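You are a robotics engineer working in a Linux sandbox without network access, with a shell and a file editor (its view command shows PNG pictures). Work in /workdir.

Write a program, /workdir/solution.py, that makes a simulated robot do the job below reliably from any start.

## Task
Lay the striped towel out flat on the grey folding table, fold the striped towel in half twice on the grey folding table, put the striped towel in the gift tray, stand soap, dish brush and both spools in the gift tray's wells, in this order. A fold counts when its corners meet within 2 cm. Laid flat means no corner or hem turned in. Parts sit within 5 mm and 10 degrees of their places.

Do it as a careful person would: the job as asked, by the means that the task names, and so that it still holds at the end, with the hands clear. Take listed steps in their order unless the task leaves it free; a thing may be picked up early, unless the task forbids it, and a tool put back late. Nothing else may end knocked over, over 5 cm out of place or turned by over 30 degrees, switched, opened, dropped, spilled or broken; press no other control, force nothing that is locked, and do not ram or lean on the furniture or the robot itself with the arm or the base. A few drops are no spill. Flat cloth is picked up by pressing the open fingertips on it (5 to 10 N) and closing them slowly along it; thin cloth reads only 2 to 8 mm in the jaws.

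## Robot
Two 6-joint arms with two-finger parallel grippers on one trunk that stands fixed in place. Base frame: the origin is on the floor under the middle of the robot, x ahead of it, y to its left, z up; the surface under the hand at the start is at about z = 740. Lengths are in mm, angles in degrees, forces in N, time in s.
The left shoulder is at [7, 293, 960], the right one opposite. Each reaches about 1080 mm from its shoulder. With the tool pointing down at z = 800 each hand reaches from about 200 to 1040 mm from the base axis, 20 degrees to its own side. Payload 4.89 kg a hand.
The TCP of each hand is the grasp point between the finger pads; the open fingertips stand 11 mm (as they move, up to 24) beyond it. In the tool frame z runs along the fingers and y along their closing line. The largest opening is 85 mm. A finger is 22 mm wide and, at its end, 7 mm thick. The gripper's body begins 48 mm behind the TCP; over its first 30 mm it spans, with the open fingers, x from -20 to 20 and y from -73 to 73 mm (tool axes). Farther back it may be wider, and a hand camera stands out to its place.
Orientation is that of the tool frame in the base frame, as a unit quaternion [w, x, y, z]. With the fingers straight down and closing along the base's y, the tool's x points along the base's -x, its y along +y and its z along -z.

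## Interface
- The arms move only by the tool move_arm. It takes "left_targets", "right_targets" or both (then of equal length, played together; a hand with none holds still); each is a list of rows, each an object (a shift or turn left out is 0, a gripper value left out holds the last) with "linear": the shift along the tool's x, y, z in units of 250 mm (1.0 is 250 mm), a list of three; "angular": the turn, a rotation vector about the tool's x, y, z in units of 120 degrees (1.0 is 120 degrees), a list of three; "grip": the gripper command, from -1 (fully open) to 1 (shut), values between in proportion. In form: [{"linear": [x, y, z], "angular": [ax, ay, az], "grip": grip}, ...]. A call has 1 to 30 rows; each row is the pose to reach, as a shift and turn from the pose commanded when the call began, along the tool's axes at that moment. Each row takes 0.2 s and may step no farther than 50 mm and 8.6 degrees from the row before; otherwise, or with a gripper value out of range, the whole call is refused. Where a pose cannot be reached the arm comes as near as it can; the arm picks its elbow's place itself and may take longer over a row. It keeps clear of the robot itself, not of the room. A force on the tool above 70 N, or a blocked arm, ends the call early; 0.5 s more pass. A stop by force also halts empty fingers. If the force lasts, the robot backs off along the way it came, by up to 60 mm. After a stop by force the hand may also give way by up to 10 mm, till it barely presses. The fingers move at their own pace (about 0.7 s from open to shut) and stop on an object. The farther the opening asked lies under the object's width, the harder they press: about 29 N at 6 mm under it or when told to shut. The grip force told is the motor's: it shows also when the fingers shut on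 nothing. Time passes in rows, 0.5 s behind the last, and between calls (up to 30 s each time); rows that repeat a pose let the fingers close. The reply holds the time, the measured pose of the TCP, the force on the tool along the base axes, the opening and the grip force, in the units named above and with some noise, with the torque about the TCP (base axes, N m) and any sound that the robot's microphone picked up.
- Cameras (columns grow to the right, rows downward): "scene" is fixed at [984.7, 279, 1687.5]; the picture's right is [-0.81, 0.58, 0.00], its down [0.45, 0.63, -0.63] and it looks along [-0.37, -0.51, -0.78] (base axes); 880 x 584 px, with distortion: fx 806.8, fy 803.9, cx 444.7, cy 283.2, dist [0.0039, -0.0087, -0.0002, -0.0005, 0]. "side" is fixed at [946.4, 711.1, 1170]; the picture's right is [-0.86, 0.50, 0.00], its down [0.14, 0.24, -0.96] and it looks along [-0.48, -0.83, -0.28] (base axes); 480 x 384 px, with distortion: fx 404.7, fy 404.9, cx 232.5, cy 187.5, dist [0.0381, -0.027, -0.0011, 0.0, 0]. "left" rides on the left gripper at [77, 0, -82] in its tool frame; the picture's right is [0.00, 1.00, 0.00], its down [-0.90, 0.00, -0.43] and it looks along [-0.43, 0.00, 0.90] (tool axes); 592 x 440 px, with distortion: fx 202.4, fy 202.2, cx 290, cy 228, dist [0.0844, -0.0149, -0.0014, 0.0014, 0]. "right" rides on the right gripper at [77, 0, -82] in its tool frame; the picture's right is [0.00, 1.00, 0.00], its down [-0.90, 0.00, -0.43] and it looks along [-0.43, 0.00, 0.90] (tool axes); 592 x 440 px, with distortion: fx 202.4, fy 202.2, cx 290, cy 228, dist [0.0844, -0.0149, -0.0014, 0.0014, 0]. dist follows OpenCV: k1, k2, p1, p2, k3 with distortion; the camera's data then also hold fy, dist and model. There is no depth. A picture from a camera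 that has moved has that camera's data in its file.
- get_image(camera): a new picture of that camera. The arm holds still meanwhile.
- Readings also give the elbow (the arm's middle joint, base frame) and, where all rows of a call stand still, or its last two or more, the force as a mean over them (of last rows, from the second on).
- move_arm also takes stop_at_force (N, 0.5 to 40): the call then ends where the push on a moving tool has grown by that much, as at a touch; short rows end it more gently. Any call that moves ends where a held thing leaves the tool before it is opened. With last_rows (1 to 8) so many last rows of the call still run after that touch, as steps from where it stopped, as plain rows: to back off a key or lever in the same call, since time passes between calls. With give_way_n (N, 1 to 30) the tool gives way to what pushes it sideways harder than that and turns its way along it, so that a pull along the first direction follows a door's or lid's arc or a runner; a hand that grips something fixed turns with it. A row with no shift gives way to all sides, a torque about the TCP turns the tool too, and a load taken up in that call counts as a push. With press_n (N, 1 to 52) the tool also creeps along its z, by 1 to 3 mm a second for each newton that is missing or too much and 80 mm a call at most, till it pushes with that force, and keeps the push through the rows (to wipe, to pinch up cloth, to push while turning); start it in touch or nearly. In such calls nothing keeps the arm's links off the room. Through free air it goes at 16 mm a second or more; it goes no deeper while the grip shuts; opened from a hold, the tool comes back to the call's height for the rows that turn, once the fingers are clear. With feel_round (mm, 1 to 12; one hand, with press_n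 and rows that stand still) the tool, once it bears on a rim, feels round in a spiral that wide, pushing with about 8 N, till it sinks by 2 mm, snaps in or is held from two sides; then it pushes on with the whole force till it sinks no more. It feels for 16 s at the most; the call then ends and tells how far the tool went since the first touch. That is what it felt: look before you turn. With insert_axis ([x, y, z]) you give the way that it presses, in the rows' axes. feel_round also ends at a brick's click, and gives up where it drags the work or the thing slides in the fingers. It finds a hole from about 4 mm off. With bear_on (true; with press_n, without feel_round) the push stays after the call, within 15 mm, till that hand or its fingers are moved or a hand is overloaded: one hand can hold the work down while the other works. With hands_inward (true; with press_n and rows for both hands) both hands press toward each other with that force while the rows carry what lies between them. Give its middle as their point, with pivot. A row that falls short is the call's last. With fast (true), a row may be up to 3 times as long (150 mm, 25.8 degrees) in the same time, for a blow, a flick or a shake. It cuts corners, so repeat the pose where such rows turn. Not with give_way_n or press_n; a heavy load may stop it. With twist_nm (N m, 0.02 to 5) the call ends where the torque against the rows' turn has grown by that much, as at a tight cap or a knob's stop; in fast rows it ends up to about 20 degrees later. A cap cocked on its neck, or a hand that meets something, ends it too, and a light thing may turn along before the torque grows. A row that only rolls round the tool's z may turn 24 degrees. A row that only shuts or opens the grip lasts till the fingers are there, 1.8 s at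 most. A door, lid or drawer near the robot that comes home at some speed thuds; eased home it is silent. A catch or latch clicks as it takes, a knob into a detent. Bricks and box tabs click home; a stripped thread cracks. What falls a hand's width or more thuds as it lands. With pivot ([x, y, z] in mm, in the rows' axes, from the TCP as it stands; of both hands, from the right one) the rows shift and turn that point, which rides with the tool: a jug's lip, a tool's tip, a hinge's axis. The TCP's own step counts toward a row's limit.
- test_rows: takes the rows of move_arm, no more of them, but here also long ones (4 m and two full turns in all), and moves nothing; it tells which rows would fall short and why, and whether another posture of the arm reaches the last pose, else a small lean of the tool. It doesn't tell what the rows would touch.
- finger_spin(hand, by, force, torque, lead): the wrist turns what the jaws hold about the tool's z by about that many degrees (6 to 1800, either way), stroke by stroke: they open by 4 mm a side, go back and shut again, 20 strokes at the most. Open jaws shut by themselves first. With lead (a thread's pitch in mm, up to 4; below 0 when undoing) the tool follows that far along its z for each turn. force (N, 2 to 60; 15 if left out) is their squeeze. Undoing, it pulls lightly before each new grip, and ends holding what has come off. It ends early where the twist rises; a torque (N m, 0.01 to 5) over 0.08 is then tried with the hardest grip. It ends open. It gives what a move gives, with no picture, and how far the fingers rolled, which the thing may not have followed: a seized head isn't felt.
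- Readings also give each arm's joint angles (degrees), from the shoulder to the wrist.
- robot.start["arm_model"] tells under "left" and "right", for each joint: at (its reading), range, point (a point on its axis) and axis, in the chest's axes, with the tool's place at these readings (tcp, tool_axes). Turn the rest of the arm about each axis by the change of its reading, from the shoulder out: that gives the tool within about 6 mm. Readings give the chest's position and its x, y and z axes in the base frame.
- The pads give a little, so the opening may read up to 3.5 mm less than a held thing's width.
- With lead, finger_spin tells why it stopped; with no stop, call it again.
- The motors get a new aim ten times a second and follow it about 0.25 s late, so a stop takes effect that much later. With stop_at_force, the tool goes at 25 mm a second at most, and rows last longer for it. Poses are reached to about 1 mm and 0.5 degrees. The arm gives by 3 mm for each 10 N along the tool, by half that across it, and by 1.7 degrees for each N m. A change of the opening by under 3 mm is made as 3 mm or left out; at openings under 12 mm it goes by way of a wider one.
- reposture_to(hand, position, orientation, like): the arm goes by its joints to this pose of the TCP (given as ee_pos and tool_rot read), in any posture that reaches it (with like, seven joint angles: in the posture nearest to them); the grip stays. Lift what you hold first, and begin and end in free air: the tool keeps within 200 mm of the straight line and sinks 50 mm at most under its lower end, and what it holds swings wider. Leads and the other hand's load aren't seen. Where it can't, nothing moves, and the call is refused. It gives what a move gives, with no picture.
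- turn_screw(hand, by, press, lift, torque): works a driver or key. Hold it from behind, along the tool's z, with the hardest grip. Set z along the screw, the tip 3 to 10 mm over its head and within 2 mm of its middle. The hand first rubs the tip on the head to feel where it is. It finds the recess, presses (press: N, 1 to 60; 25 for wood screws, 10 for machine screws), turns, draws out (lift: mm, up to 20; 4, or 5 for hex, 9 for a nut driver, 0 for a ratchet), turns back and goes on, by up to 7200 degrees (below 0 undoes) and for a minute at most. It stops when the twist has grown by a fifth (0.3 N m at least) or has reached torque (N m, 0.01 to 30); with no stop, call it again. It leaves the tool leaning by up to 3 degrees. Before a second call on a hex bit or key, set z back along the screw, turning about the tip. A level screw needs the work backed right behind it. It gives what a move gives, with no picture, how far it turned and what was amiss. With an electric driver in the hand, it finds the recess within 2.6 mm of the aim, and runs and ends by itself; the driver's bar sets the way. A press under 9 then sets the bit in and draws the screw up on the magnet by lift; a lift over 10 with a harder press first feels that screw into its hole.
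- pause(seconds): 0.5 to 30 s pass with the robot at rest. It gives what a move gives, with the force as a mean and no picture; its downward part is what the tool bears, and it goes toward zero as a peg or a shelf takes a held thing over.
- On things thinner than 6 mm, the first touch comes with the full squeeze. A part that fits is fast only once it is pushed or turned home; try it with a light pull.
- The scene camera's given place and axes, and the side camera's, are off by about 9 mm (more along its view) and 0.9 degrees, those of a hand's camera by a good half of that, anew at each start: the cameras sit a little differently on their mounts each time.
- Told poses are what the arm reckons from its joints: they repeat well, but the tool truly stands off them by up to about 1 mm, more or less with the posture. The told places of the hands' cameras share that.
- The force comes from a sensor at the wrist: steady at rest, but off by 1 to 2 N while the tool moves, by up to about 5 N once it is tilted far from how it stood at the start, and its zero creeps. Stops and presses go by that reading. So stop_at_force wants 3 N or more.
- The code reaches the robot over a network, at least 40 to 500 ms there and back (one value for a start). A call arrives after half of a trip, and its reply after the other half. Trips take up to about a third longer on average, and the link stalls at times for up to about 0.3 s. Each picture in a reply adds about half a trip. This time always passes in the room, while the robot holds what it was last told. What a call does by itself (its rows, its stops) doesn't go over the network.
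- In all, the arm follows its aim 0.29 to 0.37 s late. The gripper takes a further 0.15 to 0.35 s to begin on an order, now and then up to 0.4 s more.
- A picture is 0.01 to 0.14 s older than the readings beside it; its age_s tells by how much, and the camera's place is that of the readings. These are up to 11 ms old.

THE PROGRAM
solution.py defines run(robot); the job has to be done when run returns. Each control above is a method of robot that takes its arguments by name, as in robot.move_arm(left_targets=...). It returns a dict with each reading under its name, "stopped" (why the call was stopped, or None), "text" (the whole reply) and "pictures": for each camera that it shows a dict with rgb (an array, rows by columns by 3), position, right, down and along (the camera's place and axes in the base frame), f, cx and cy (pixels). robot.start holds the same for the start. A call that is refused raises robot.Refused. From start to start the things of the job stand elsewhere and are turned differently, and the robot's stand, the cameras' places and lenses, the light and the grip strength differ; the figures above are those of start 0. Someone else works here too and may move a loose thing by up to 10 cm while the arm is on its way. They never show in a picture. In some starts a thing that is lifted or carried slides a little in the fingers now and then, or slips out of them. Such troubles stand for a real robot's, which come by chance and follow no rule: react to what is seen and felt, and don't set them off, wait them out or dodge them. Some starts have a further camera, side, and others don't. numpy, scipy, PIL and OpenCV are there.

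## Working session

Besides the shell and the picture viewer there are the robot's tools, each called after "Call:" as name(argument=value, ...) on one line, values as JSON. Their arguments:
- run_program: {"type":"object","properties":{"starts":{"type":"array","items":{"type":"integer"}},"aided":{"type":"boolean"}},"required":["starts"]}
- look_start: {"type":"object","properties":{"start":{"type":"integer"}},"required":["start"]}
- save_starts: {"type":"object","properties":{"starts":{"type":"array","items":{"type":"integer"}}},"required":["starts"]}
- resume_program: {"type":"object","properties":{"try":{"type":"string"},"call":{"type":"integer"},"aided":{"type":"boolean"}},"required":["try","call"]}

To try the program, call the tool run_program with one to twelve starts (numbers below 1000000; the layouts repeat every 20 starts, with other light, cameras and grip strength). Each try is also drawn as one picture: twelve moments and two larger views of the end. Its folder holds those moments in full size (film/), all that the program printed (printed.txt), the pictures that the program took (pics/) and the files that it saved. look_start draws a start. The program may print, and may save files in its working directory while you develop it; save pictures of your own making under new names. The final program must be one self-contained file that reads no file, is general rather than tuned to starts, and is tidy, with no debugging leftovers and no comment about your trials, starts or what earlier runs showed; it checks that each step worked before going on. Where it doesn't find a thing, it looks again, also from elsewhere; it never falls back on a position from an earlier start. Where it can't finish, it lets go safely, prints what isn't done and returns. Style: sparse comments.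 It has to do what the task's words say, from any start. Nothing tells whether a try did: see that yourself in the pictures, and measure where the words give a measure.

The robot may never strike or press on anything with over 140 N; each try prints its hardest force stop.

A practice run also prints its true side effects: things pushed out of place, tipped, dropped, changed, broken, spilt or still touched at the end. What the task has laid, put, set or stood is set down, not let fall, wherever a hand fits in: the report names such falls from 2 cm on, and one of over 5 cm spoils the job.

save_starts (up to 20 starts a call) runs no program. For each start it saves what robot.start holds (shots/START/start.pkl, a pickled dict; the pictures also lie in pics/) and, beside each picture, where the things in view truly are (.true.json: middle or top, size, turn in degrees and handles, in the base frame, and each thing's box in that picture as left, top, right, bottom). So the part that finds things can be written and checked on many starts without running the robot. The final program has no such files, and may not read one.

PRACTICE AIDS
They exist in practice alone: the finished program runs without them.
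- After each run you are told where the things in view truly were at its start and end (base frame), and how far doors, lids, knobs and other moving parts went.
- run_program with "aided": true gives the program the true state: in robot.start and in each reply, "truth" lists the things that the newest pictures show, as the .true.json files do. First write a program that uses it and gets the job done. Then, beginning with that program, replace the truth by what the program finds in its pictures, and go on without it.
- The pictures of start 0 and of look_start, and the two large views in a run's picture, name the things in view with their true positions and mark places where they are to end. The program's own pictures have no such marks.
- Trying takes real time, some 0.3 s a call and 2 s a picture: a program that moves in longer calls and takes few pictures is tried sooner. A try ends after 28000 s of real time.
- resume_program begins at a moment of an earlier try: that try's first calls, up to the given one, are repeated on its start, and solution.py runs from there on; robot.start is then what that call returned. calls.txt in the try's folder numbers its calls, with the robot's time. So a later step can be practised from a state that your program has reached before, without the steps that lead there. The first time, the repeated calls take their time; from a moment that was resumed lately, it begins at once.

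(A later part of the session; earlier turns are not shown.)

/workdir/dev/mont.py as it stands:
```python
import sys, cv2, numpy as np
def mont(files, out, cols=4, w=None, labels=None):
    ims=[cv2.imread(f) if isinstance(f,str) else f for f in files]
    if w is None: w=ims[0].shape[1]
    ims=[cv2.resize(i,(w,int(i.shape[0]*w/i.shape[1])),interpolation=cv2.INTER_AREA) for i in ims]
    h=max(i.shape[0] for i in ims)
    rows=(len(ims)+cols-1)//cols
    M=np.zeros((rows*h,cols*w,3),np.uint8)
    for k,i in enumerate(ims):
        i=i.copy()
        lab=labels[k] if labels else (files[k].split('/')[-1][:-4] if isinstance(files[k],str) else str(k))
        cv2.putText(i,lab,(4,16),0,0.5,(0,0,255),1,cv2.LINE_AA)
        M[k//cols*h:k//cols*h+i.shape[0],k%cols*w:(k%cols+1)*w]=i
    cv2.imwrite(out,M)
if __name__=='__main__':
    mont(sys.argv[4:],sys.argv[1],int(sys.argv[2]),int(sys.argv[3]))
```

Call:
run_program(starts=[0,3,4,9,12,13,16,19], aided=true)

```text
start 0: the program ran to its end; ended at 293 s after 151 calls; force stops 0; side effects: none; picture: runs/017_start0/film.png
truly, at the start (base frame, mm): striped towel middle [558.0, -14.0, 760.0], its own corners [[542.0, 93.0, 741.0], [626.0, -5.0, 741.0], [462.0, -39.0, 741.0], [627.0, 32.0, 744.0]], 19% lying open; grey folding table top [688.0, 53.0, 740.0], turned -90.0 degrees; gift tray top [508.0, -312.0, 745.0], turned -90.0 degrees; round soap middle [530.0, -500.0, 757.0], turned -119.0 degrees; dish brush middle [845.0, -483.0, 771.0], turned 74.0 degrees; yarn spool middle [667.0, -540.0, 765.0], turned -45.0 degrees; yarn spool middle [865.0, -356.0, 765.0], turned -21.0 degrees; gift tray middle [542.0, -312.0, 752.0], turned -90.0 degrees
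truly, at the end (base frame, mm): striped towel middle [476.0, 120.0, 751.0], its own corners [[423.0, 256.0, 741.0], [500.0, -31.0, 754.0], [450.0, -87.0, 749.0], [570.0, 181.0, 741.0]], 33% lying open; grey folding table top [688.0, 53.0, 740.0], turned -90.0 degrees; gift tray top [508.0, -312.0, 745.0], turned -90.0 degrees; round soap middle [530.0, -500.0, 757.0], turned -119.0 degrees; dish brush middle [845.0, -483.0, 771.0], turned 74.0 degrees; yarn spool middle [667.0, -540.0, 765.0], turned -45.0 degrees; yarn spool middle [865.0, -356.0, 765.0], turned -21.0 degrees; gift tray middle [542.0, -312.0, 752.0], turned -90.0 degrees; folded baby jumper middle [524.0, 601.0, 777.0], turned -89.0 degrees; folded baby jumper middle [523.0, 605.0, 802.0], turned -90.0 degrees; folded baby jumper middle [528.0, 605.0, 752.0], turned -91.0 degrees
truly, parts that move: right window handle turns from 0 (shut) to 90 (open) degrees: 0 at the start, 0 to 0 on the way, 0 at the end
the towel could not be laid flat

start 3: the program ran to its end; ended at 264 s after 138 calls; force stops 0; side effects: none; picture: runs/017_start3/film.png
truly, at the start (base frame, mm): striped towel middle [665.0, 2.0, 764.0], its own corners [[622.0, 120.0, 741.0], [712.0, 42.0, 741.0], [582.0, -105.0, 763.0], [713.0, 42.0, 743.0]], 25% lying open; grey folding table top [788.0, 103.0, 740.0], turned -90.0 degrees; gift tray top [608.0, -262.0, 745.0], turned -90.0 degrees; round soap middle [809.0, -458.0, 757.0], turned 72.0 degrees; dish brush middle [586.0, -489.0, 771.0], turned -163.0 degrees; yarn spool middle [507.0, -483.0, 765.0], turned -162.0 degrees; yarn spool middle [728.0, -487.0, 765.0], turned -148.0 degrees; gift tray middle [642.0, -262.0, 752.0],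 turned -90.0 degrees
truly, at the end (base frame, mm): striped towel middle [640.0, 128.0, 744.0], its own corners [[532.0, -65.0, 741.0], [527.0, 319.0, 745.0], [768.0, 327.0, 741.0], [763.0, -69.0, 744.0]], 89% lying open; grey folding table top [788.0, 103.0, 740.0], turned -90.0 degrees; gift tray top [608.0, -262.0, 745.0], turned -90.0 degrees; round soap middle [809.0, -458.0, 757.0], turned 72.0 degrees; dish brush middle [586.0, -489.0, 771.0], turned -163.0 degrees; yarn spool middle [507.0, -483.0, 765.0], turned -162.0 degrees; yarn spool middle [728.0, -487.0, 765.0], turned -148.0 degrees; gift tray middle [642.0, -262.0, 752.0], turned -90.0 degrees; yellow baby jumper middle [978.0, 479.0, 765.0], its own corners (two of the hem, then the upper outer ends) [[936.0, 550.0, 742.0], [1043.0, 369.0, 745.0], [1029.0, 508.0, 744.0], [1020.0, 507.0, 741.0]], the middle of its top edge [1015.0, 536.0, 755.0], 21% lying open; folded baby jumper middle [624.0, 651.0, 777.0], turned -89.0 degrees; folded baby jumper middle [623.0, 655.0, 802.0], turned -90.0 degrees; folded baby jumper middle [628.0, 655.0, 752.0], turned -91.0 degrees
the towel could not be laid flat

start 4: the program ran to its end; ended at 369 s after 172 calls; force stops 0; side effects: none; picture: runs/017_start4/film.png
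truly, at the start (base frame, mm): striped towel middle [488.0, 21.0, 760.0], its own corners [[451.0, 143.0, 741.0], [535.0, 72.0, 741.0], [397.0, -31.0, 762.0], [589.0, 65.0, 741.0]], 27% lying open; grey folding table top [688.0, 103.0, 740.0], turned -90.0 degrees; gift tray top [508.0, -262.0, 745.0], turned -90.0 degrees; round soap middle [761.0, -429.0, 757.0], turned 94.0 degrees; dish brush middle [665.0, -501.0, 771.0], turned 72.0 degrees; yarn spool middle [390.0, -474.0, 765.0], turned 177.0 degrees; yarn spool middle [509.0, -494.0, 765.0], turned 98.0 degrees; gift tray middle [542.0, -262.0, 752.0], turned -90.0 degrees
truly, at the end (base frame, mm): striped towel middle [589.0, 105.0, 745.0], its own corners [[693.0, 283.0, 741.0], [644.0, -68.0, 755.0], [513.0, -62.0, 745.0], [458.0, 277.0, 741.0]], 74% lying open; grey folding table top [688.0, 103.0, 740.0], turned -90.0 degrees; gift tray top [508.0, -262.0, 745.0], turned -90.0 degrees; round soap middle [761.0, -429.0, 757.0], turned 94.0 degrees; dish brush middle [665.0, -501.0, 771.0], turned 72.0 degrees; yarn spool middle [390.0, -474.0, 765.0], turned 177.0 degrees; yarn spool middle [509.0, -494.0, 765.0], turned 98.0 degrees; gift tray middle [542.0, -262.0, 752.0], turned -90.0 degrees; yellow baby jumper middle [878.0, 479.0, 765.0], its own corners (two of the hem, then the upper outer ends) [[836.0, 550.0, 742.0], [943.0, 369.0, 745.0], [929.0, 508.0, 744.0], [920.0, 507.0, 741.0]], the middle of its top edge [915.0, 536.0, 755.0], 21% lying open; folded baby jumper middle [523.0, 655.0, 802.0], turned -90.0 degrees; folded baby jumper middle [524.0, 651.0, 777.0], turned -89.0 degrees; folded baby jumper middle [528.0, 655.0, 752.0], turned -91.0 degrees
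the towel could not be laid flat

start 9: the program ran to its end; ended at 304 s after 164 calls; force stops 0; side effects: none; picture: runs/017_start9/film.png
truly, at the start (base frame, mm): striped towel middle [579.0, -21.0, 762.0], its own corners [[502.0, 84.0, 741.0], [603.0, 45.0, 741.0], [506.0, -117.0, 747.0], [662.0, 24.0, 741.0]], 23% lying open; grey folding table top [738.0, 103.0, 740.0], turned -90.0 degrees; gift tray top [558.0, -262.0, 745.0], turned -90.0 degrees; round soap middle [860.0, -472.0, 757.0], turned 157.0 degrees; dish brush middle [774.0, -472.0, 771.0], turned 66.0 degrees; yarn spool middle [621.0, -457.0, 765.0], turned -164.0 degrees; yarn spool middle [425.0, -507.0, 765.0], turned -87.0 degrees; gift tray middle [592.0, -262.0, 752.0], turned -90.0 degrees
truly, at the end (base frame, mm): striped towel middle [599.0, 165.0, 745.0], its own corners [[479.0, -26.0, 741.0], [517.0, 298.0, 741.0], [679.0, 236.0, 741.0], [728.0, -7.0, 743.0]], 76% lying open; grey folding table top [738.0, 103.0, 740.0], turned -90.0 degrees; gift tray top [558.0, -262.0, 745.0], turned -90.0 degrees; round soap middle [860.0, -472.0, 757.0], turned 157.0 degrees; dish brush middle [774.0, -472.0, 771.0], turned 66.0 degrees; yarn spool middle [621.0, -457.0, 765.0], turned -164.0 degrees; yarn spool middle [425.0, -507.0, 765.0], turned -87.0 degrees; gift tray middle [592.0, -262.0, 752.0], turned -90.0 degrees; yellow baby jumper middle [928.0, 479.0, 765.0], its own corners (two of the hem, then the upper outer ends) [[887.0, 550.0, 742.0], [994.0, 368.0, 745.0], [979.0, 508.0, 744.0], [971.0, 507.0, 741.0]], the middle of its top edge [965.0, 535.0, 755.0], 21% lying open; folded baby jumper middle [574.0, 651.0, 777.0], turned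 -89.0 degrees; folded baby jumper middle [574.0, 655.0, 802.0], turned -90.0 degrees; folded baby jumper middle [578.0, 655.0, 752.0], turned -91.0 degrees
the towel could not be laid flat

start 12: the program ran to its end; ended at 248 s after 139 calls; force stops 0; side effects: none; picture: runs/017_start12/film.png
truly, at the start (base frame, mm): striped towel middle [501.0, -56.0, 761.0], its own corners [[408.0, 29.0, 741.0], [539.0, 2.0, 741.0], [439.0, -143.0, 742.0], [522.0, 18.0, 744.0]], 22% lying open; grey folding table top [738.0, 53.0, 740.0], turned -90.0 degrees; gift tray top [558.0, -312.0, 745.0], turned -90.0 degrees; round soap middle [745.0, -512.0, 757.0], turned -103.0 degrees; dish brush middle [447.0, -489.0, 771.0], turned 93.0 degrees; yarn spool middle [525.0, -550.0, 765.0], turned -8.0 degrees; yarn spool middle [859.0, -541.0, 765.0], turned -146.0 degrees; gift tray middle [592.0, -312.0, 752.0], turned -90.0 degrees
truly, at the end (base frame, mm): striped towel middle [579.0, 72.0, 744.0], its own corners [[455.0, 264.0, 744.0], [458.0, -125.0, 743.0], [688.0, -119.0, 741.0], [705.0, 266.0, 741.0]], 91% lying open; grey folding table top [738.0, 53.0, 740.0], turned -90.0 degrees; gift tray top [558.0, -312.0, 745.0], turned -90.0 degrees; round soap middle [745.0, -512.0, 757.0], turned -103.0 degrees; dish brush middle [447.0, -489.0, 771.0], turned 93.0 degrees; yarn spool middle [525.0, -550.0, 765.0], turned -8.0 degrees; yarn spool middle [859.0, -541.0, 765.0], turned -146.0 degrees; gift tray middle [592.0, -312.0, 752.0], turned -90.0 degrees; folded baby jumper middle [574.0, 601.0, 777.0], turned -89.0 degrees; folded baby jumper middle [573.0, 605.0, 802.0], turned -90.0 degrees; folded baby jumper middle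 [578.0, 605.0, 752.0], turned -91.0 degrees
the towel could not be laid flat

start 13: the program ran to its end; ended at 324 s after 160 calls; force stops 0; side effects: none; picture: runs/017_start13/film.png
truly, at the start (base frame, mm): striped towel middle [611.0, -18.0, 767.0], its own corners [[547.0, 82.0, 741.0], [664.0, 14.0, 741.0], [549.0, -84.0, 741.0], [647.0, 41.0, 747.0]], 18% lying open; grey folding table top [738.0, 3.0, 740.0], turned -90.0 degrees; gift tray top [558.0, -362.0, 745.0], turned -90.0 degrees; round soap middle [837.0, -449.0, 757.0], turned -93.0 degrees; dish brush middle [895.0, -533.0, 771.0], turned 164.0 degrees; yarn spool middle [729.0, -585.0, 765.0], turned -127.0 degrees; yarn spool middle [602.0, -597.0, 765.0], turned 14.0 degrees; gift tray middle [592.0, -362.0, 752.0], turned -90.0 degrees
truly, at the end (base frame, mm): striped towel middle [512.0, 46.0, 746.0], its own corners [[451.0, -172.0, 750.0], [612.0, 125.0, 763.0], [487.0, 272.0, 741.0], [651.0, -24.0, 749.0]], 53% lying open; grey folding table top [738.0, 3.0, 740.0], turned -90.0 degrees; gift tray top [558.0, -362.0, 745.0], turned -90.0 degrees; round soap middle [837.0, -449.0, 757.0], turned -93.0 degrees; dish brush middle [895.0, -533.0, 771.0], turned 164.0 degrees; yarn spool middle [729.0, -585.0, 765.0], turned -127.0 degrees; yarn spool middle [602.0, -597.0, 765.0], turned 14.0 degrees; gift tray middle [592.0, -362.0, 752.0], turned -90.0 degrees; folded baby jumper middle [573.0, 555.0, 802.0], turned -90.0 degrees; folded baby jumper middle [574.0, 551.0, 777.0], turned -89.0 degrees; folded baby jumper middle [578.0, 555.0, 752.0], turned -91.0 degrees
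the towel could not be laid flat

start 16: the program ran to its end; ended at 266 s after 142 calls; force stops 0; side effects: none; picture: runs/017_start16/film.png
truly, at the start (base frame, mm): striped towel middle [380.0, 97.0, 761.0], its own corners [[328.0, 194.0, 742.0], [419.0, 141.0, 741.0], [303.0, -19.0, 763.0], [408.0, 165.0, 758.0]], 24% lying open; grey folding table top [588.0, 103.0, 740.0], turned -90.0 degrees; gift tray top [408.0, -262.0, 745.0], turned -90.0 degrees; round soap middle [725.0, -488.0, 757.0], turned -135.0 degrees; dish brush middle [344.0, -446.0, 771.0], turned 128.0 degrees; yarn spool middle [679.0, -410.0, 765.0], turned -119.0 degrees; yarn spool middle [515.0, -479.0, 765.0], turned -159.0 degrees; gift tray middle [442.0, -262.0, 752.0], turned -90.0 degrees
truly, at the end (base frame, mm): striped towel middle [553.0, 125.0, 744.0], its own corners [[670.0, -46.0, 746.0], [643.0, 299.0, 742.0], [439.0, 230.0, 741.0], [467.0, -21.0, 747.0]], 86% lying open; grey folding table top [588.0, 103.0, 740.0], turned -90.0 degrees; gift tray top [408.0, -262.0, 745.0], turned -90.0 degrees; round soap middle [725.0, -488.0, 757.0], turned -135.0 degrees; dish brush middle [344.0, -446.0, 771.0], turned 128.0 degrees; yarn spool middle [679.0, -410.0, 765.0], turned -119.0 degrees; yarn spool middle [515.0, -479.0, 765.0], turned -159.0 degrees; gift tray middle [442.0, -262.0, 752.0], turned -90.0 degrees; folded baby jumper middle [424.0, 651.0, 777.0], turned -89.0 degrees; folded baby jumper middle [424.0, 655.0, 802.0], turned -90.0 degrees; folded baby jumper middle [428.0, 655.0, 752.0], turned -91.0 degrees; yellow baby jumper middle [778.0, 479.0, 765.0], its own corners (two of the hem, then the upper outer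 ends) [[737.0, 550.0, 742.0], [844.0, 368.0, 745.0], [829.0, 508.0, 744.0], [821.0, 507.0, 741.0]], the middle of its top edge [815.0, 535.0, 755.0], 21% lying open
the towel could not be laid flat

start 19: the program ran to its end; ended at 244 s after 142 calls; force stops 0; side effects: none; picture: runs/017_start19/film.png
truly, at the start (base frame, mm): striped towel middle [452.0, 37.0, 768.0], its own corners [[454.0, 162.0, 741.0], [524.0, 59.0, 741.0], [373.0, 9.0, 742.0], [501.0, 83.0, 768.0]], 19% lying open; grey folding table top [638.0, 53.0, 740.0], turned -90.0 degrees; gift tray top [458.0, -312.0, 745.0], turned -90.0 degrees; round soap middle [720.0, -322.0, 757.0], turned 5.0 degrees; dish brush middle [431.0, -585.0, 771.0], turned -59.0 degrees; yarn spool middle [496.0, -473.0, 765.0], turned -112.0 degrees; yarn spool middle [581.0, -494.0, 765.0], turned 9.0 degrees; gift tray middle [492.0, -312.0, 752.0], turned -90.0 degrees
truly, at the end (base frame, mm): striped towel middle [563.0, 75.0, 742.0], its own corners [[690.0, 275.0, 742.0], [693.0, -117.0, 745.0], [488.0, -125.0, 741.0], [477.0, 267.0, 741.0]], 89% lying open; grey folding table top [638.0, 53.0, 740.0], turned -90.0 degrees; gift tray top [458.0, -312.0, 745.0], turned -90.0 degrees; round soap middle [720.0, -322.0, 757.0], turned 5.0 degrees; dish brush middle [431.0, -585.0, 771.0], turned -59.0 degrees; yarn spool middle [496.0, -473.0, 765.0], turned -112.0 degrees; yarn spool middle [581.0, -494.0, 765.0], turned 9.0 degrees; yellow baby jumper middle [828.0, 429.0, 765.0], its own corners (two of the hem, then the upper outer ends) [[786.0, 500.0, 742.0], [893.0, 319.0, 745.0], [879.0, 458.0, 744.0], [870.0, 457.0, 741.0]], the middle of its top edge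 [865.0, 486.0, 755.0], 21% lying open; gift tray middle [492.0, -312.0, 752.0], turned -90.0 degrees; folded baby jumper middle [474.0, 601.0, 777.0], turned -89.0 degrees; folded baby jumper middle [473.0, 605.0, 802.0], turned -90.0 degrees; folded baby jumper middle [478.0, 605.0, 752.0], turned -91.0 degrees
the towel could not be laid flat
```

```bash
cd /workdir; cat > dev/notes.py <<'EOF'
import sys,glob; sys.path.insert(0,'/workdir/dev')
from mont import mont
fs=[]; cols=int(sys.argv[1]); w=int(sys.argv[2])
for r in sys.argv[3:]:
    sel=slice(None)
    if ':' in r: r,a,b=r.split(':'); sel=slice(int(a or 0),int(b) if b else None)
    fs+=sorted(glob.glob(f'/workdir/runs/{r}/note*.png'))[sel]
mont(fs,'/workdir/view/a.png',cols,w,[f.split('/')[-2][9:]+':'+f[-7:-4] for f in fs])
EOF
python3 dev/notes.py 5 340 017_start19 017_start12 017_start0; grep -h -E "^TOWEL|SHORT" runs/017_start{19,12,0}/log.txt | sed -e 's/\[\[.*\]\]//' | cut -c1-150
```

```text
TOWEL 35s flatten 0  open 0.19 top 826.0 sides [125. 159. 150.  96.] diag [173.  43.]
TOWEL 59s trailing  open 0.51 top 858.0 sides [247. 149. 208. 175.] diag [365.  82.]
TOWEL 73s span 371  open 0.16 top 1033.0 sides [323. 174. 339. 215.] diag [392. 188.]
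TOWEL 86s flatten 1  open 0.57 top 763.0 sides [332. 191. 347. 198.] diag [425. 183.]
TOWEL 96s pair [605.6  14.6] [436.5 315.3] side -1  open 0.52 top 761.0 sides [279. 196. 343. 187.] diag [397. 158.]
TOWEL 100s span 285  open 0.19 top 1038.0 sides [300. 191. 370. 203.] diag [394. 379.]
TOWEL 113s flatten 2  open 0.86 top 758.0 sides [384. 204. 382. 221.] diag [445. 431.]
TOWEL 121s pair [ 691.  -117.4] [692.5 264.2] side -1  open 0.8 top 758.0 sides [311. 207. 384. 223.] diag [410. 405.]
TOWEL 125s span 286  open 0.16 top 1034.0 sides [291. 199. 390. 202.] diag [401. 382.]
TOWEL 140s flatten 3  open 0.86 top 753.0 sides [376. 208. 393. 214.] diag [442. 435.]
TOWEL 148s pair [707.5 -85.9] [703.  291.3] side -1  open 0.81 top 756.0 sides [314. 208. 392. 212.] diag [411. 407.]
TOWEL 152s span 286  open 0.18 top 1034.0 sides [292. 200. 390. 201.] diag [401. 384.]
TOWEL 165s flatten 4  open 0.87 top 750.0 sides [392. 204. 390. 214.] diag [448. 439.]
TOWEL 173s pair [691.3 281.4] [ 694.5 -110.4] side -1  open 0.82 top 755.0 sides [327. 207. 393. 213.] diag [420. 412.]
TOWEL 178s span 286  open 0.17 top 1033.0 sides [292. 195. 387. 197.] diag [393. 384.]
TOWEL 194s flatten 5  open 0.88 top 750.0 sides [388. 208. 391. 214.] diag [446. 440.]
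TOWEL 202s pair [693.9 289.9] [701.6 -98.2] side -1  open 0.82 top 756.0 sides [323. 208. 393. 215.] diag [416. 413.]
TOWEL 207s span 285  open 0.17 top 1035.0 sides [292. 195. 387. 196.] diag [393. 384.]
TOWEL 221s flatten 6  open 0.88 top 750.0 sides [387. 206. 391. 213.] diag [445. 439.]
TOWEL 228s pair [692.6 290.3] [699.5 -98.5] side -1  open 0.83 top 757.0 sides [325. 207. 394. 212.] diag [418. 412.]
TOWEL 233s span 285  open 0.16 top 1034.0 sides [296. 199. 389. 193.] diag [403. 381.]
TOWEL 38s flatten 0  open 0.22 top 797.0 sides [134. 176. 181. 115.] diag [175.  24.]
TOWEL 61s trailing  open 0.34 top 857.0 sides [280.  46. 146. 211.] diag [314. 141.]
TOWEL 74s span 332  open 0.24 top 1035.0 sides [305.  37. 316. 217.] diag [334. 292.]
TOWEL 88s flatten 1  open 0.5 top 767.0 sides [311.  50. 340. 254.] diag [356. 323.]
TOWEL 98s pair [686.7 160.9] [521.9 -69.5] side -1  open 0.45 top 766.0 sides [305.  66. 309. 241.] diag [365. 287.]
TOWEL 105s span 358  open 0.23 top 1039.0 sides [356. 136. 343. 215.] diag [280. 414.]
TOWEL 122s flatten 2  open 0.87 top 756.0 sides [386. 204. 382. 263.] diag [426. 470.]
TOWEL 130s pair [ 625.2 -152.6] [467.1 197.5] side 1  open 0.82 top 757.0 sides [318. 202. 381. 259.] diag [395. 438.]
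TOWEL 134s span 286  open 0.16 top 1034.0 sides [301. 196. 372. 202.] diag [394. 384.]
TOWEL 147s flatten 3  open 0.91 top 758.0 sides [392. 233. 386. 247.] diag [446. 468.]
TOWEL 147s sheet [387.8 235.5 392.4 248.6]  open 0.91 top 758.0 sides [392. 233. 386. 247.] diag [446. 468.]
TOWEL 156s pair [448.2 263.2] [ 457.2 -129.1] side 1  open 0.86 top 757.0 sides [325. 235. 386. 251.] diag [417. 442.]
TOWEL 160s span 285  open 0.16 top 1033.0 sides [308. 196. 376. 204.] diag [405. 385.]
TOWEL 174s flatten 4  open 0.91 top 756.0 sides [393. 233. 386. 244.] diag [449. 465.]
TOWEL 174s sheet [388.3 244.8 393.8 237.1]  open 0.91 top 756.0 sides [393. 233. 386. 244.] diag [449. 465.]
TOWEL 182s pair [ 458.7 -132.1] [449.4 261.6] side 1  open 0.87 top 759.0 sides [329. 236. 386. 249.] diag [423. 439.]
TOWEL 186s span 286  open 0.16 top 1034.0 sides [296. 196. 381. 203.] diag [390. 391.]
TOWEL 199s flatten 5  open 0.9 top 758.0 sides [392. 229. 384. 248.] diag [448. 463.]
TOWEL 199s sheet [385.2 249.4 391.6 232.5]  open 0.9 top 758.0 sides [392. 229. 384. 248.] diag [448. 463.]
TOWEL 207s pair [ 458.5 -126. ] [453.  265.6] side 1  open 0.86 top 759.0 sides [326. 230. 384. 253.] diag [422. 435.]
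TOWEL 211s span 285  open 0.17 top 1034.0 sides [297. 197. 383. 205.] diag [396. 389.]
TOWEL 224s flatten 6  open 0.92 top 759.0 sides [393. 236. 385. 255.] diag [454. 466.]
TOWEL 224s sheet [386.6 256.2 392.4 239.3]  open 0.92 top 759.0 sides [393. 236. 385. 255.] diag [454. 466.]
TOWEL 233s pair [ 456.6 -132.2] [448.5 260.1] side 1  open 0.88 top 760.0 sides [327. 238. 386. 258.] diag [426. 440.]
TOWEL 237s span 286  open 0.17 top 1034.0 sides [291. 200. 383. 206.] diag [394. 386.]
TOWEL 31s flatten 0  open 0.19 top 803.0 sides [129. 167. 180. 105.] diag [154.  37.]
TOWEL 56s trailing  open 0.31 top 871.0 sides [164. 202. 219. 167.] diag [332. 148.]
TOWEL 70s span 286  open 0.19 top 1046.0 sides [256. 207. 278. 120.] diag [311. 195.]
TOWEL 84s flatten 1  open 0.38 top 770.0 sides [271. 224. 259.  83.] diag [327. 192.]
TOWEL 107s trailing  open 0.31 top 876.0 sides [249.  65. 309. 113.] diag [314. 248.]
TOWEL 123s span 346  open 0.19 top 1051.0 sides [276. 218. 330. 144.] diag [325. 185.]
TOWEL 139s flatten 2  open 0.42 top 778.0 sides [225. 215. 351.  50.] diag [370. 184.]
TOWEL 149s pair [ 443.  -114.9] [517.  198.2] side -1  open 0.38 top 777.0 sides [208. 181. 282.  56.] diag [323. 153.]
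TOWEL 153s span 248  open 0.19 top 1033.0 sides [315. 216. 234. 207.] diag [359. 313.]
TOWEL 168s flatten 3  open 0.79 top 769.0 sides [373. 209. 294. 194.] diag [441. 323.]
TOWEL 178s pair [ 686.5 -110.3] [696.1 201.2] side -1  open 0.75 top 767.0 sides [380. 205. 231. 220.] diag [418. 300.]
TOWEL 183s span 213  open 0.17 top 1034.0 sides [269. 196. 191. 183.] diag [320. 267.]
TOWEL 198s flatten 4  open 0.71 top 770.0 sides [295. 211. 224. 150.] diag [351. 260.]
TOWEL 206s pair [693.8 -84.2] [700.1 197. ] side -1  open 0.64 top 771.0 sides [295. 207. 175. 148.] diag [316. 235.]
TOWEL 210s span 188  open 0.16 top 1035.0 sides [244. 200. 185. 173.] diag [308. 249.]
TOWEL 224s flatten 5  open 0.66 top 776.0 sides [282. 209. 230. 182.] diag [387. 230.]
TOWEL 234s pair [690.7 -77.6] [692.9 198.2] side -1  open 0.61 top 770.0 sides [286. 207. 194. 191.] diag [367. 225.]
SHORT clock: 237.2
SHORT clock: 241.1
TOWEL 244s flatten 6  open 0.26 top 804.0 sides [237.  17. 199.  76.] diag [238. 204.]
TOWEL 267s trailing  open 0.27 top 868.0 sides [231.  71. 202. 106.] diag [278. 173.]
TOWEL 281s span 290  open 0.19 top 1043.0 sides [272.  72. 263. 145.] diag [297. 227.]
```

View /workdir/view/a.png

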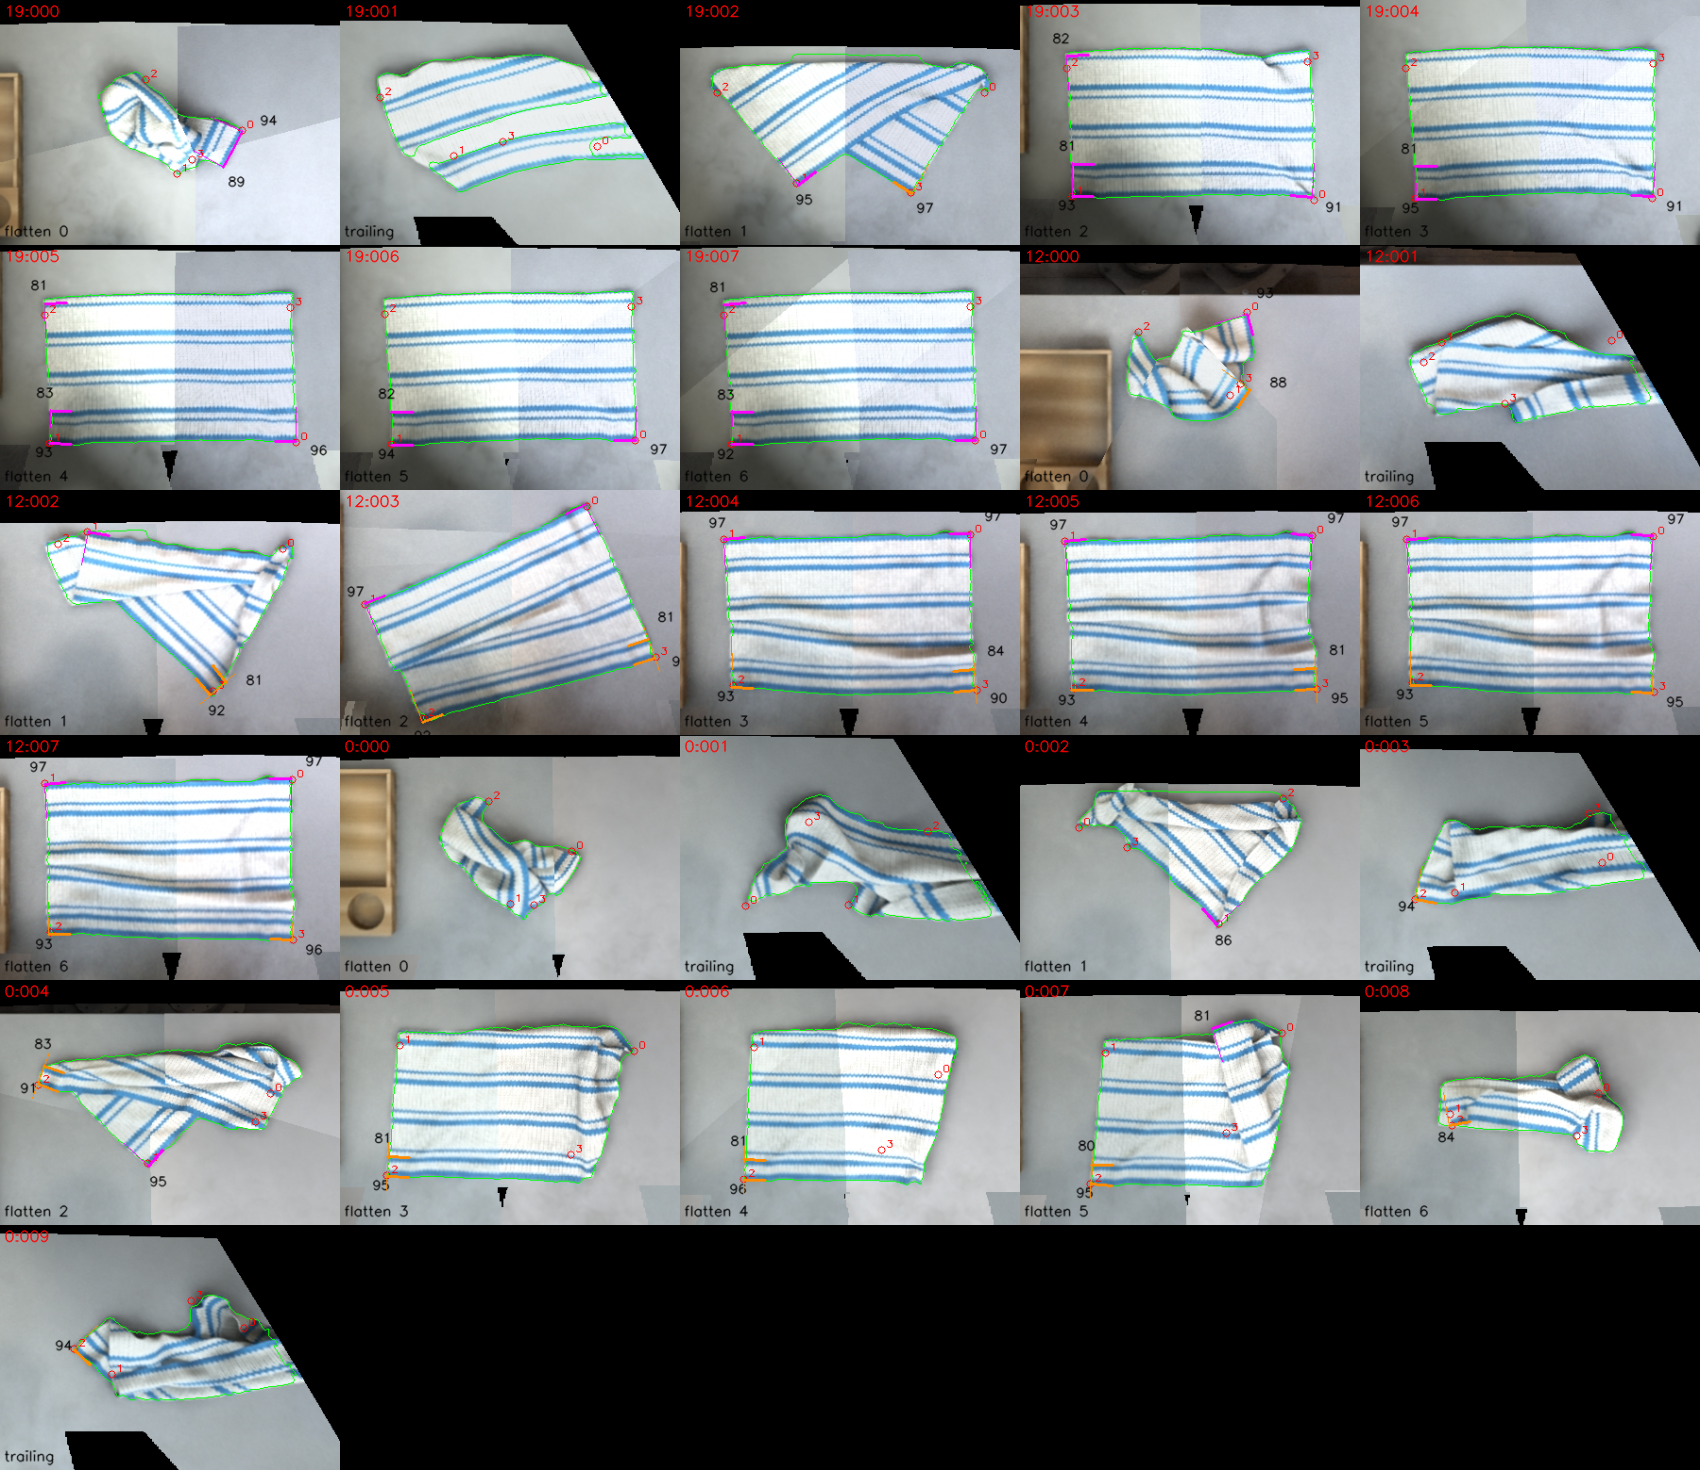

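```bash
cd /workdir && grep -A6 "178s span" runs/017_start19/log.txt | cut -c1-260; grep -A6 "186s span" runs/017_start12/log.txt | cut -c1-260; grep -B3 -A2 SHORT runs/017_start0/log.txt | cut -c1-330|head -12; python3 dev/notes.py 7 260 017_start3 017_start4 017_start9 017_start13 017_start16
```

```text
TOWEL 178s span 286 [[571, 223, 992], [568, -69, 992], [569, -122, 804], [535, 264, 803]] open 0.17 top 1033.0 sides [292. 195. 387. 197.] diag [393. 384.]
  [180.3|7.5s] {'pace': 30, 'hold': 3} None l p[ 404.2  219.1 1044.2] y0 l[0. 0.] f[ 0.  -0.6 -0.4] w2.9 r p[ 403.6  -68.1 1044.3] y0 l[0. 0.] f[-0.1  0.3 -0.2] w2.4
  [183.9|11.5s] {'pace': 30} None l p[682.6 219.3 773.4] y0 l[0. 0.] f[-0.8  0.1  0.1] w2.9 r p[682.1 -66.2 772.7] y0 l[0. 0.] f[-0.2  0.3 -0.3] w2.4
  [185.4|4.2s] {'hold': 3, 'press_n': 5} None l p[681.1 219.1 765.8] y0 l[-0.  0.] f[0.5 0.3 2. ] w2.9 r p[681.6 -66.1 765.5] y-0 l[-0. -0.] f[-0.3 -0.6  3.4] w2.4
  [187.3|5.7s] {'press_n': 5} None l p[681.1 245.8 761.7] y0 l[-0.  0.] f[-0.2 -3.6  2.9] w54.7 r p[681.3 -93.  761.3] y0 l[-0. -0.] f[0.5 1.4 2.3] w54.5
  [188.1|2.5s] {} None l p[681.1 245.8 761.7] y0 l[-0.  0.] f[-0.1 -3.1  3.4] w54.7 r p[681.2 -93.1 761.3] y0 l[ 0. -0.] f[0.6 1.3 2.7] w54.5
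  [189.4|2.4s] {} None l p[680.9 245.7 868.4] y0 l[-0.  0.] f[-0.3  0.4 -0.6] w54.5 r p[682.2 -92.9 869.1] y0 l[ 0. -0.] f[ 0.6 -0.1 -0.7] w54.0
TOWEL 186s span 286 [[575, 226, 994], [577, -70, 993], [595, -113, 803], [605, 268, 798]] open 0.16 top 1034.0 sides [296. 196. 381. 203.] diag [390. 391.]
  [188.4|6.8s] {'pace': 30, 'hold': 3} None l p[ 741.8  218.3 1044.4] y0 l[0. 0.] f[-0.4  0.4 -0.6] w2.9 r p[ 741.1  -68.3 1045.3] y0 l[0. 0.] f[-0.9 -0.2 -0.1] w2.9
  [191.9|9.9s] {'pace': 30} None l p[464.5 219.4 771.5] y0 l[0. 0.] f[ 0.1 -1.8  0.3] w2.9 r p[463.1 -69.5 772.5] y0 l[0. 0.] f[ 0.   1.4 -0.4] w2.9
  [193.4|3.4s] {'hold': 3, 'press_n': 5} None l p[463.7 218.  766.4] y0 l[0. 0.] f[0.2 0.4 0.5] w2.9 r p[463.8 -68.2 765.7] y0 l[ 0. -0.] f[-0.4  0.4  2. ] w2.9
  [195.2|4.4s] {'press_n': 5} None l p[463.  245.1 762. ] y0 l[0. 0.] f[-0.2 -0.2  0.4] w54.8 r p[464.1 -94.6 761.4] y0 l[0. 0.] f[-0.8  1.8  2.4] w54.8
  [196.1|2.5s] {} None l p[463.  245.1 762. ] y0 l[0. 0.] f[-0.2 -0.3  0.4] w54.8 r p[464.  -94.6 761.4] y0 l[0. 0.] f[-0.4  1.9  2.8] w54.8
  [197.4|2.0s] {} None l p[463.  245.5 869.6] y0 l[0. 0.] f[ 0.   0.5 -0.5] w54.3 r p[462.7 -95.6 869.5] y0 l[0. 0.] f[ 0.2 -0.1 -0.2] w54.3
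  [233.8|4.1s] {'press_n': 8} None l p[680.2 147.  766.2] y0 l[ 0. -0.] f[0.4 2.8 8.8] w7.7 r p[684.3 -20.2 765.1] y-3 l[-1. -0.] f[ 1.3 -0.3  8.7] w2.7
TOWEL 234s pair [690.7 -77.6] [692.9 198.2] side -1 [[446, 227, 743], [487, -56, 742], [694, -43, 748], [611, 132, 752]] open 0.61 top 770.0 sides [286. 207. 194. 191.] diag [367. 225.]
  [237.2|7.8s] {'pace': 36} fell short l p[ 556.5  167.8 1043.2] y-0 l[-0.  2.] f[ -0.1 -23.    0.2] w3.6 r p[ 559.6  -16.5 1045.4] y-0 l[ 0. -1.] f[ 1.  23.6 -0.9] w2.4
SHORT clock: 237.2
left_ee_pos: [556.5, 167.8, 1043.2]
left_tool_rot: [0.001, 0.004, 1.0, -0.015]
left_for 
  [239.5|5.3s] {'pace': 35} None l p[556.6 170.6 801.5] y-0 l[-0.  2.] f[ -1.  -33.1   0.2] w6.5 r p[559.3 -20.  801.5] y-0 l[ 0. -1.] f[ 1.5 34.1 -0.1] w2.7
  [241.1|3.5s] {} fell short l p[558.8 179.2 797.9] y0 l[ 0. -0.] f[0.1 1.  0. ] w50.3 r p[560.8 -27.3 797. ] y0 l[0. 1.] f[ 0.1 -0.5 -0.2] w50.3
SHORT clock: 241.1
left_ee_pos: [558.8, 179.2, 797.9]
left_tool_rot: [0.0, -0.001, 1.0, 0.004]
```

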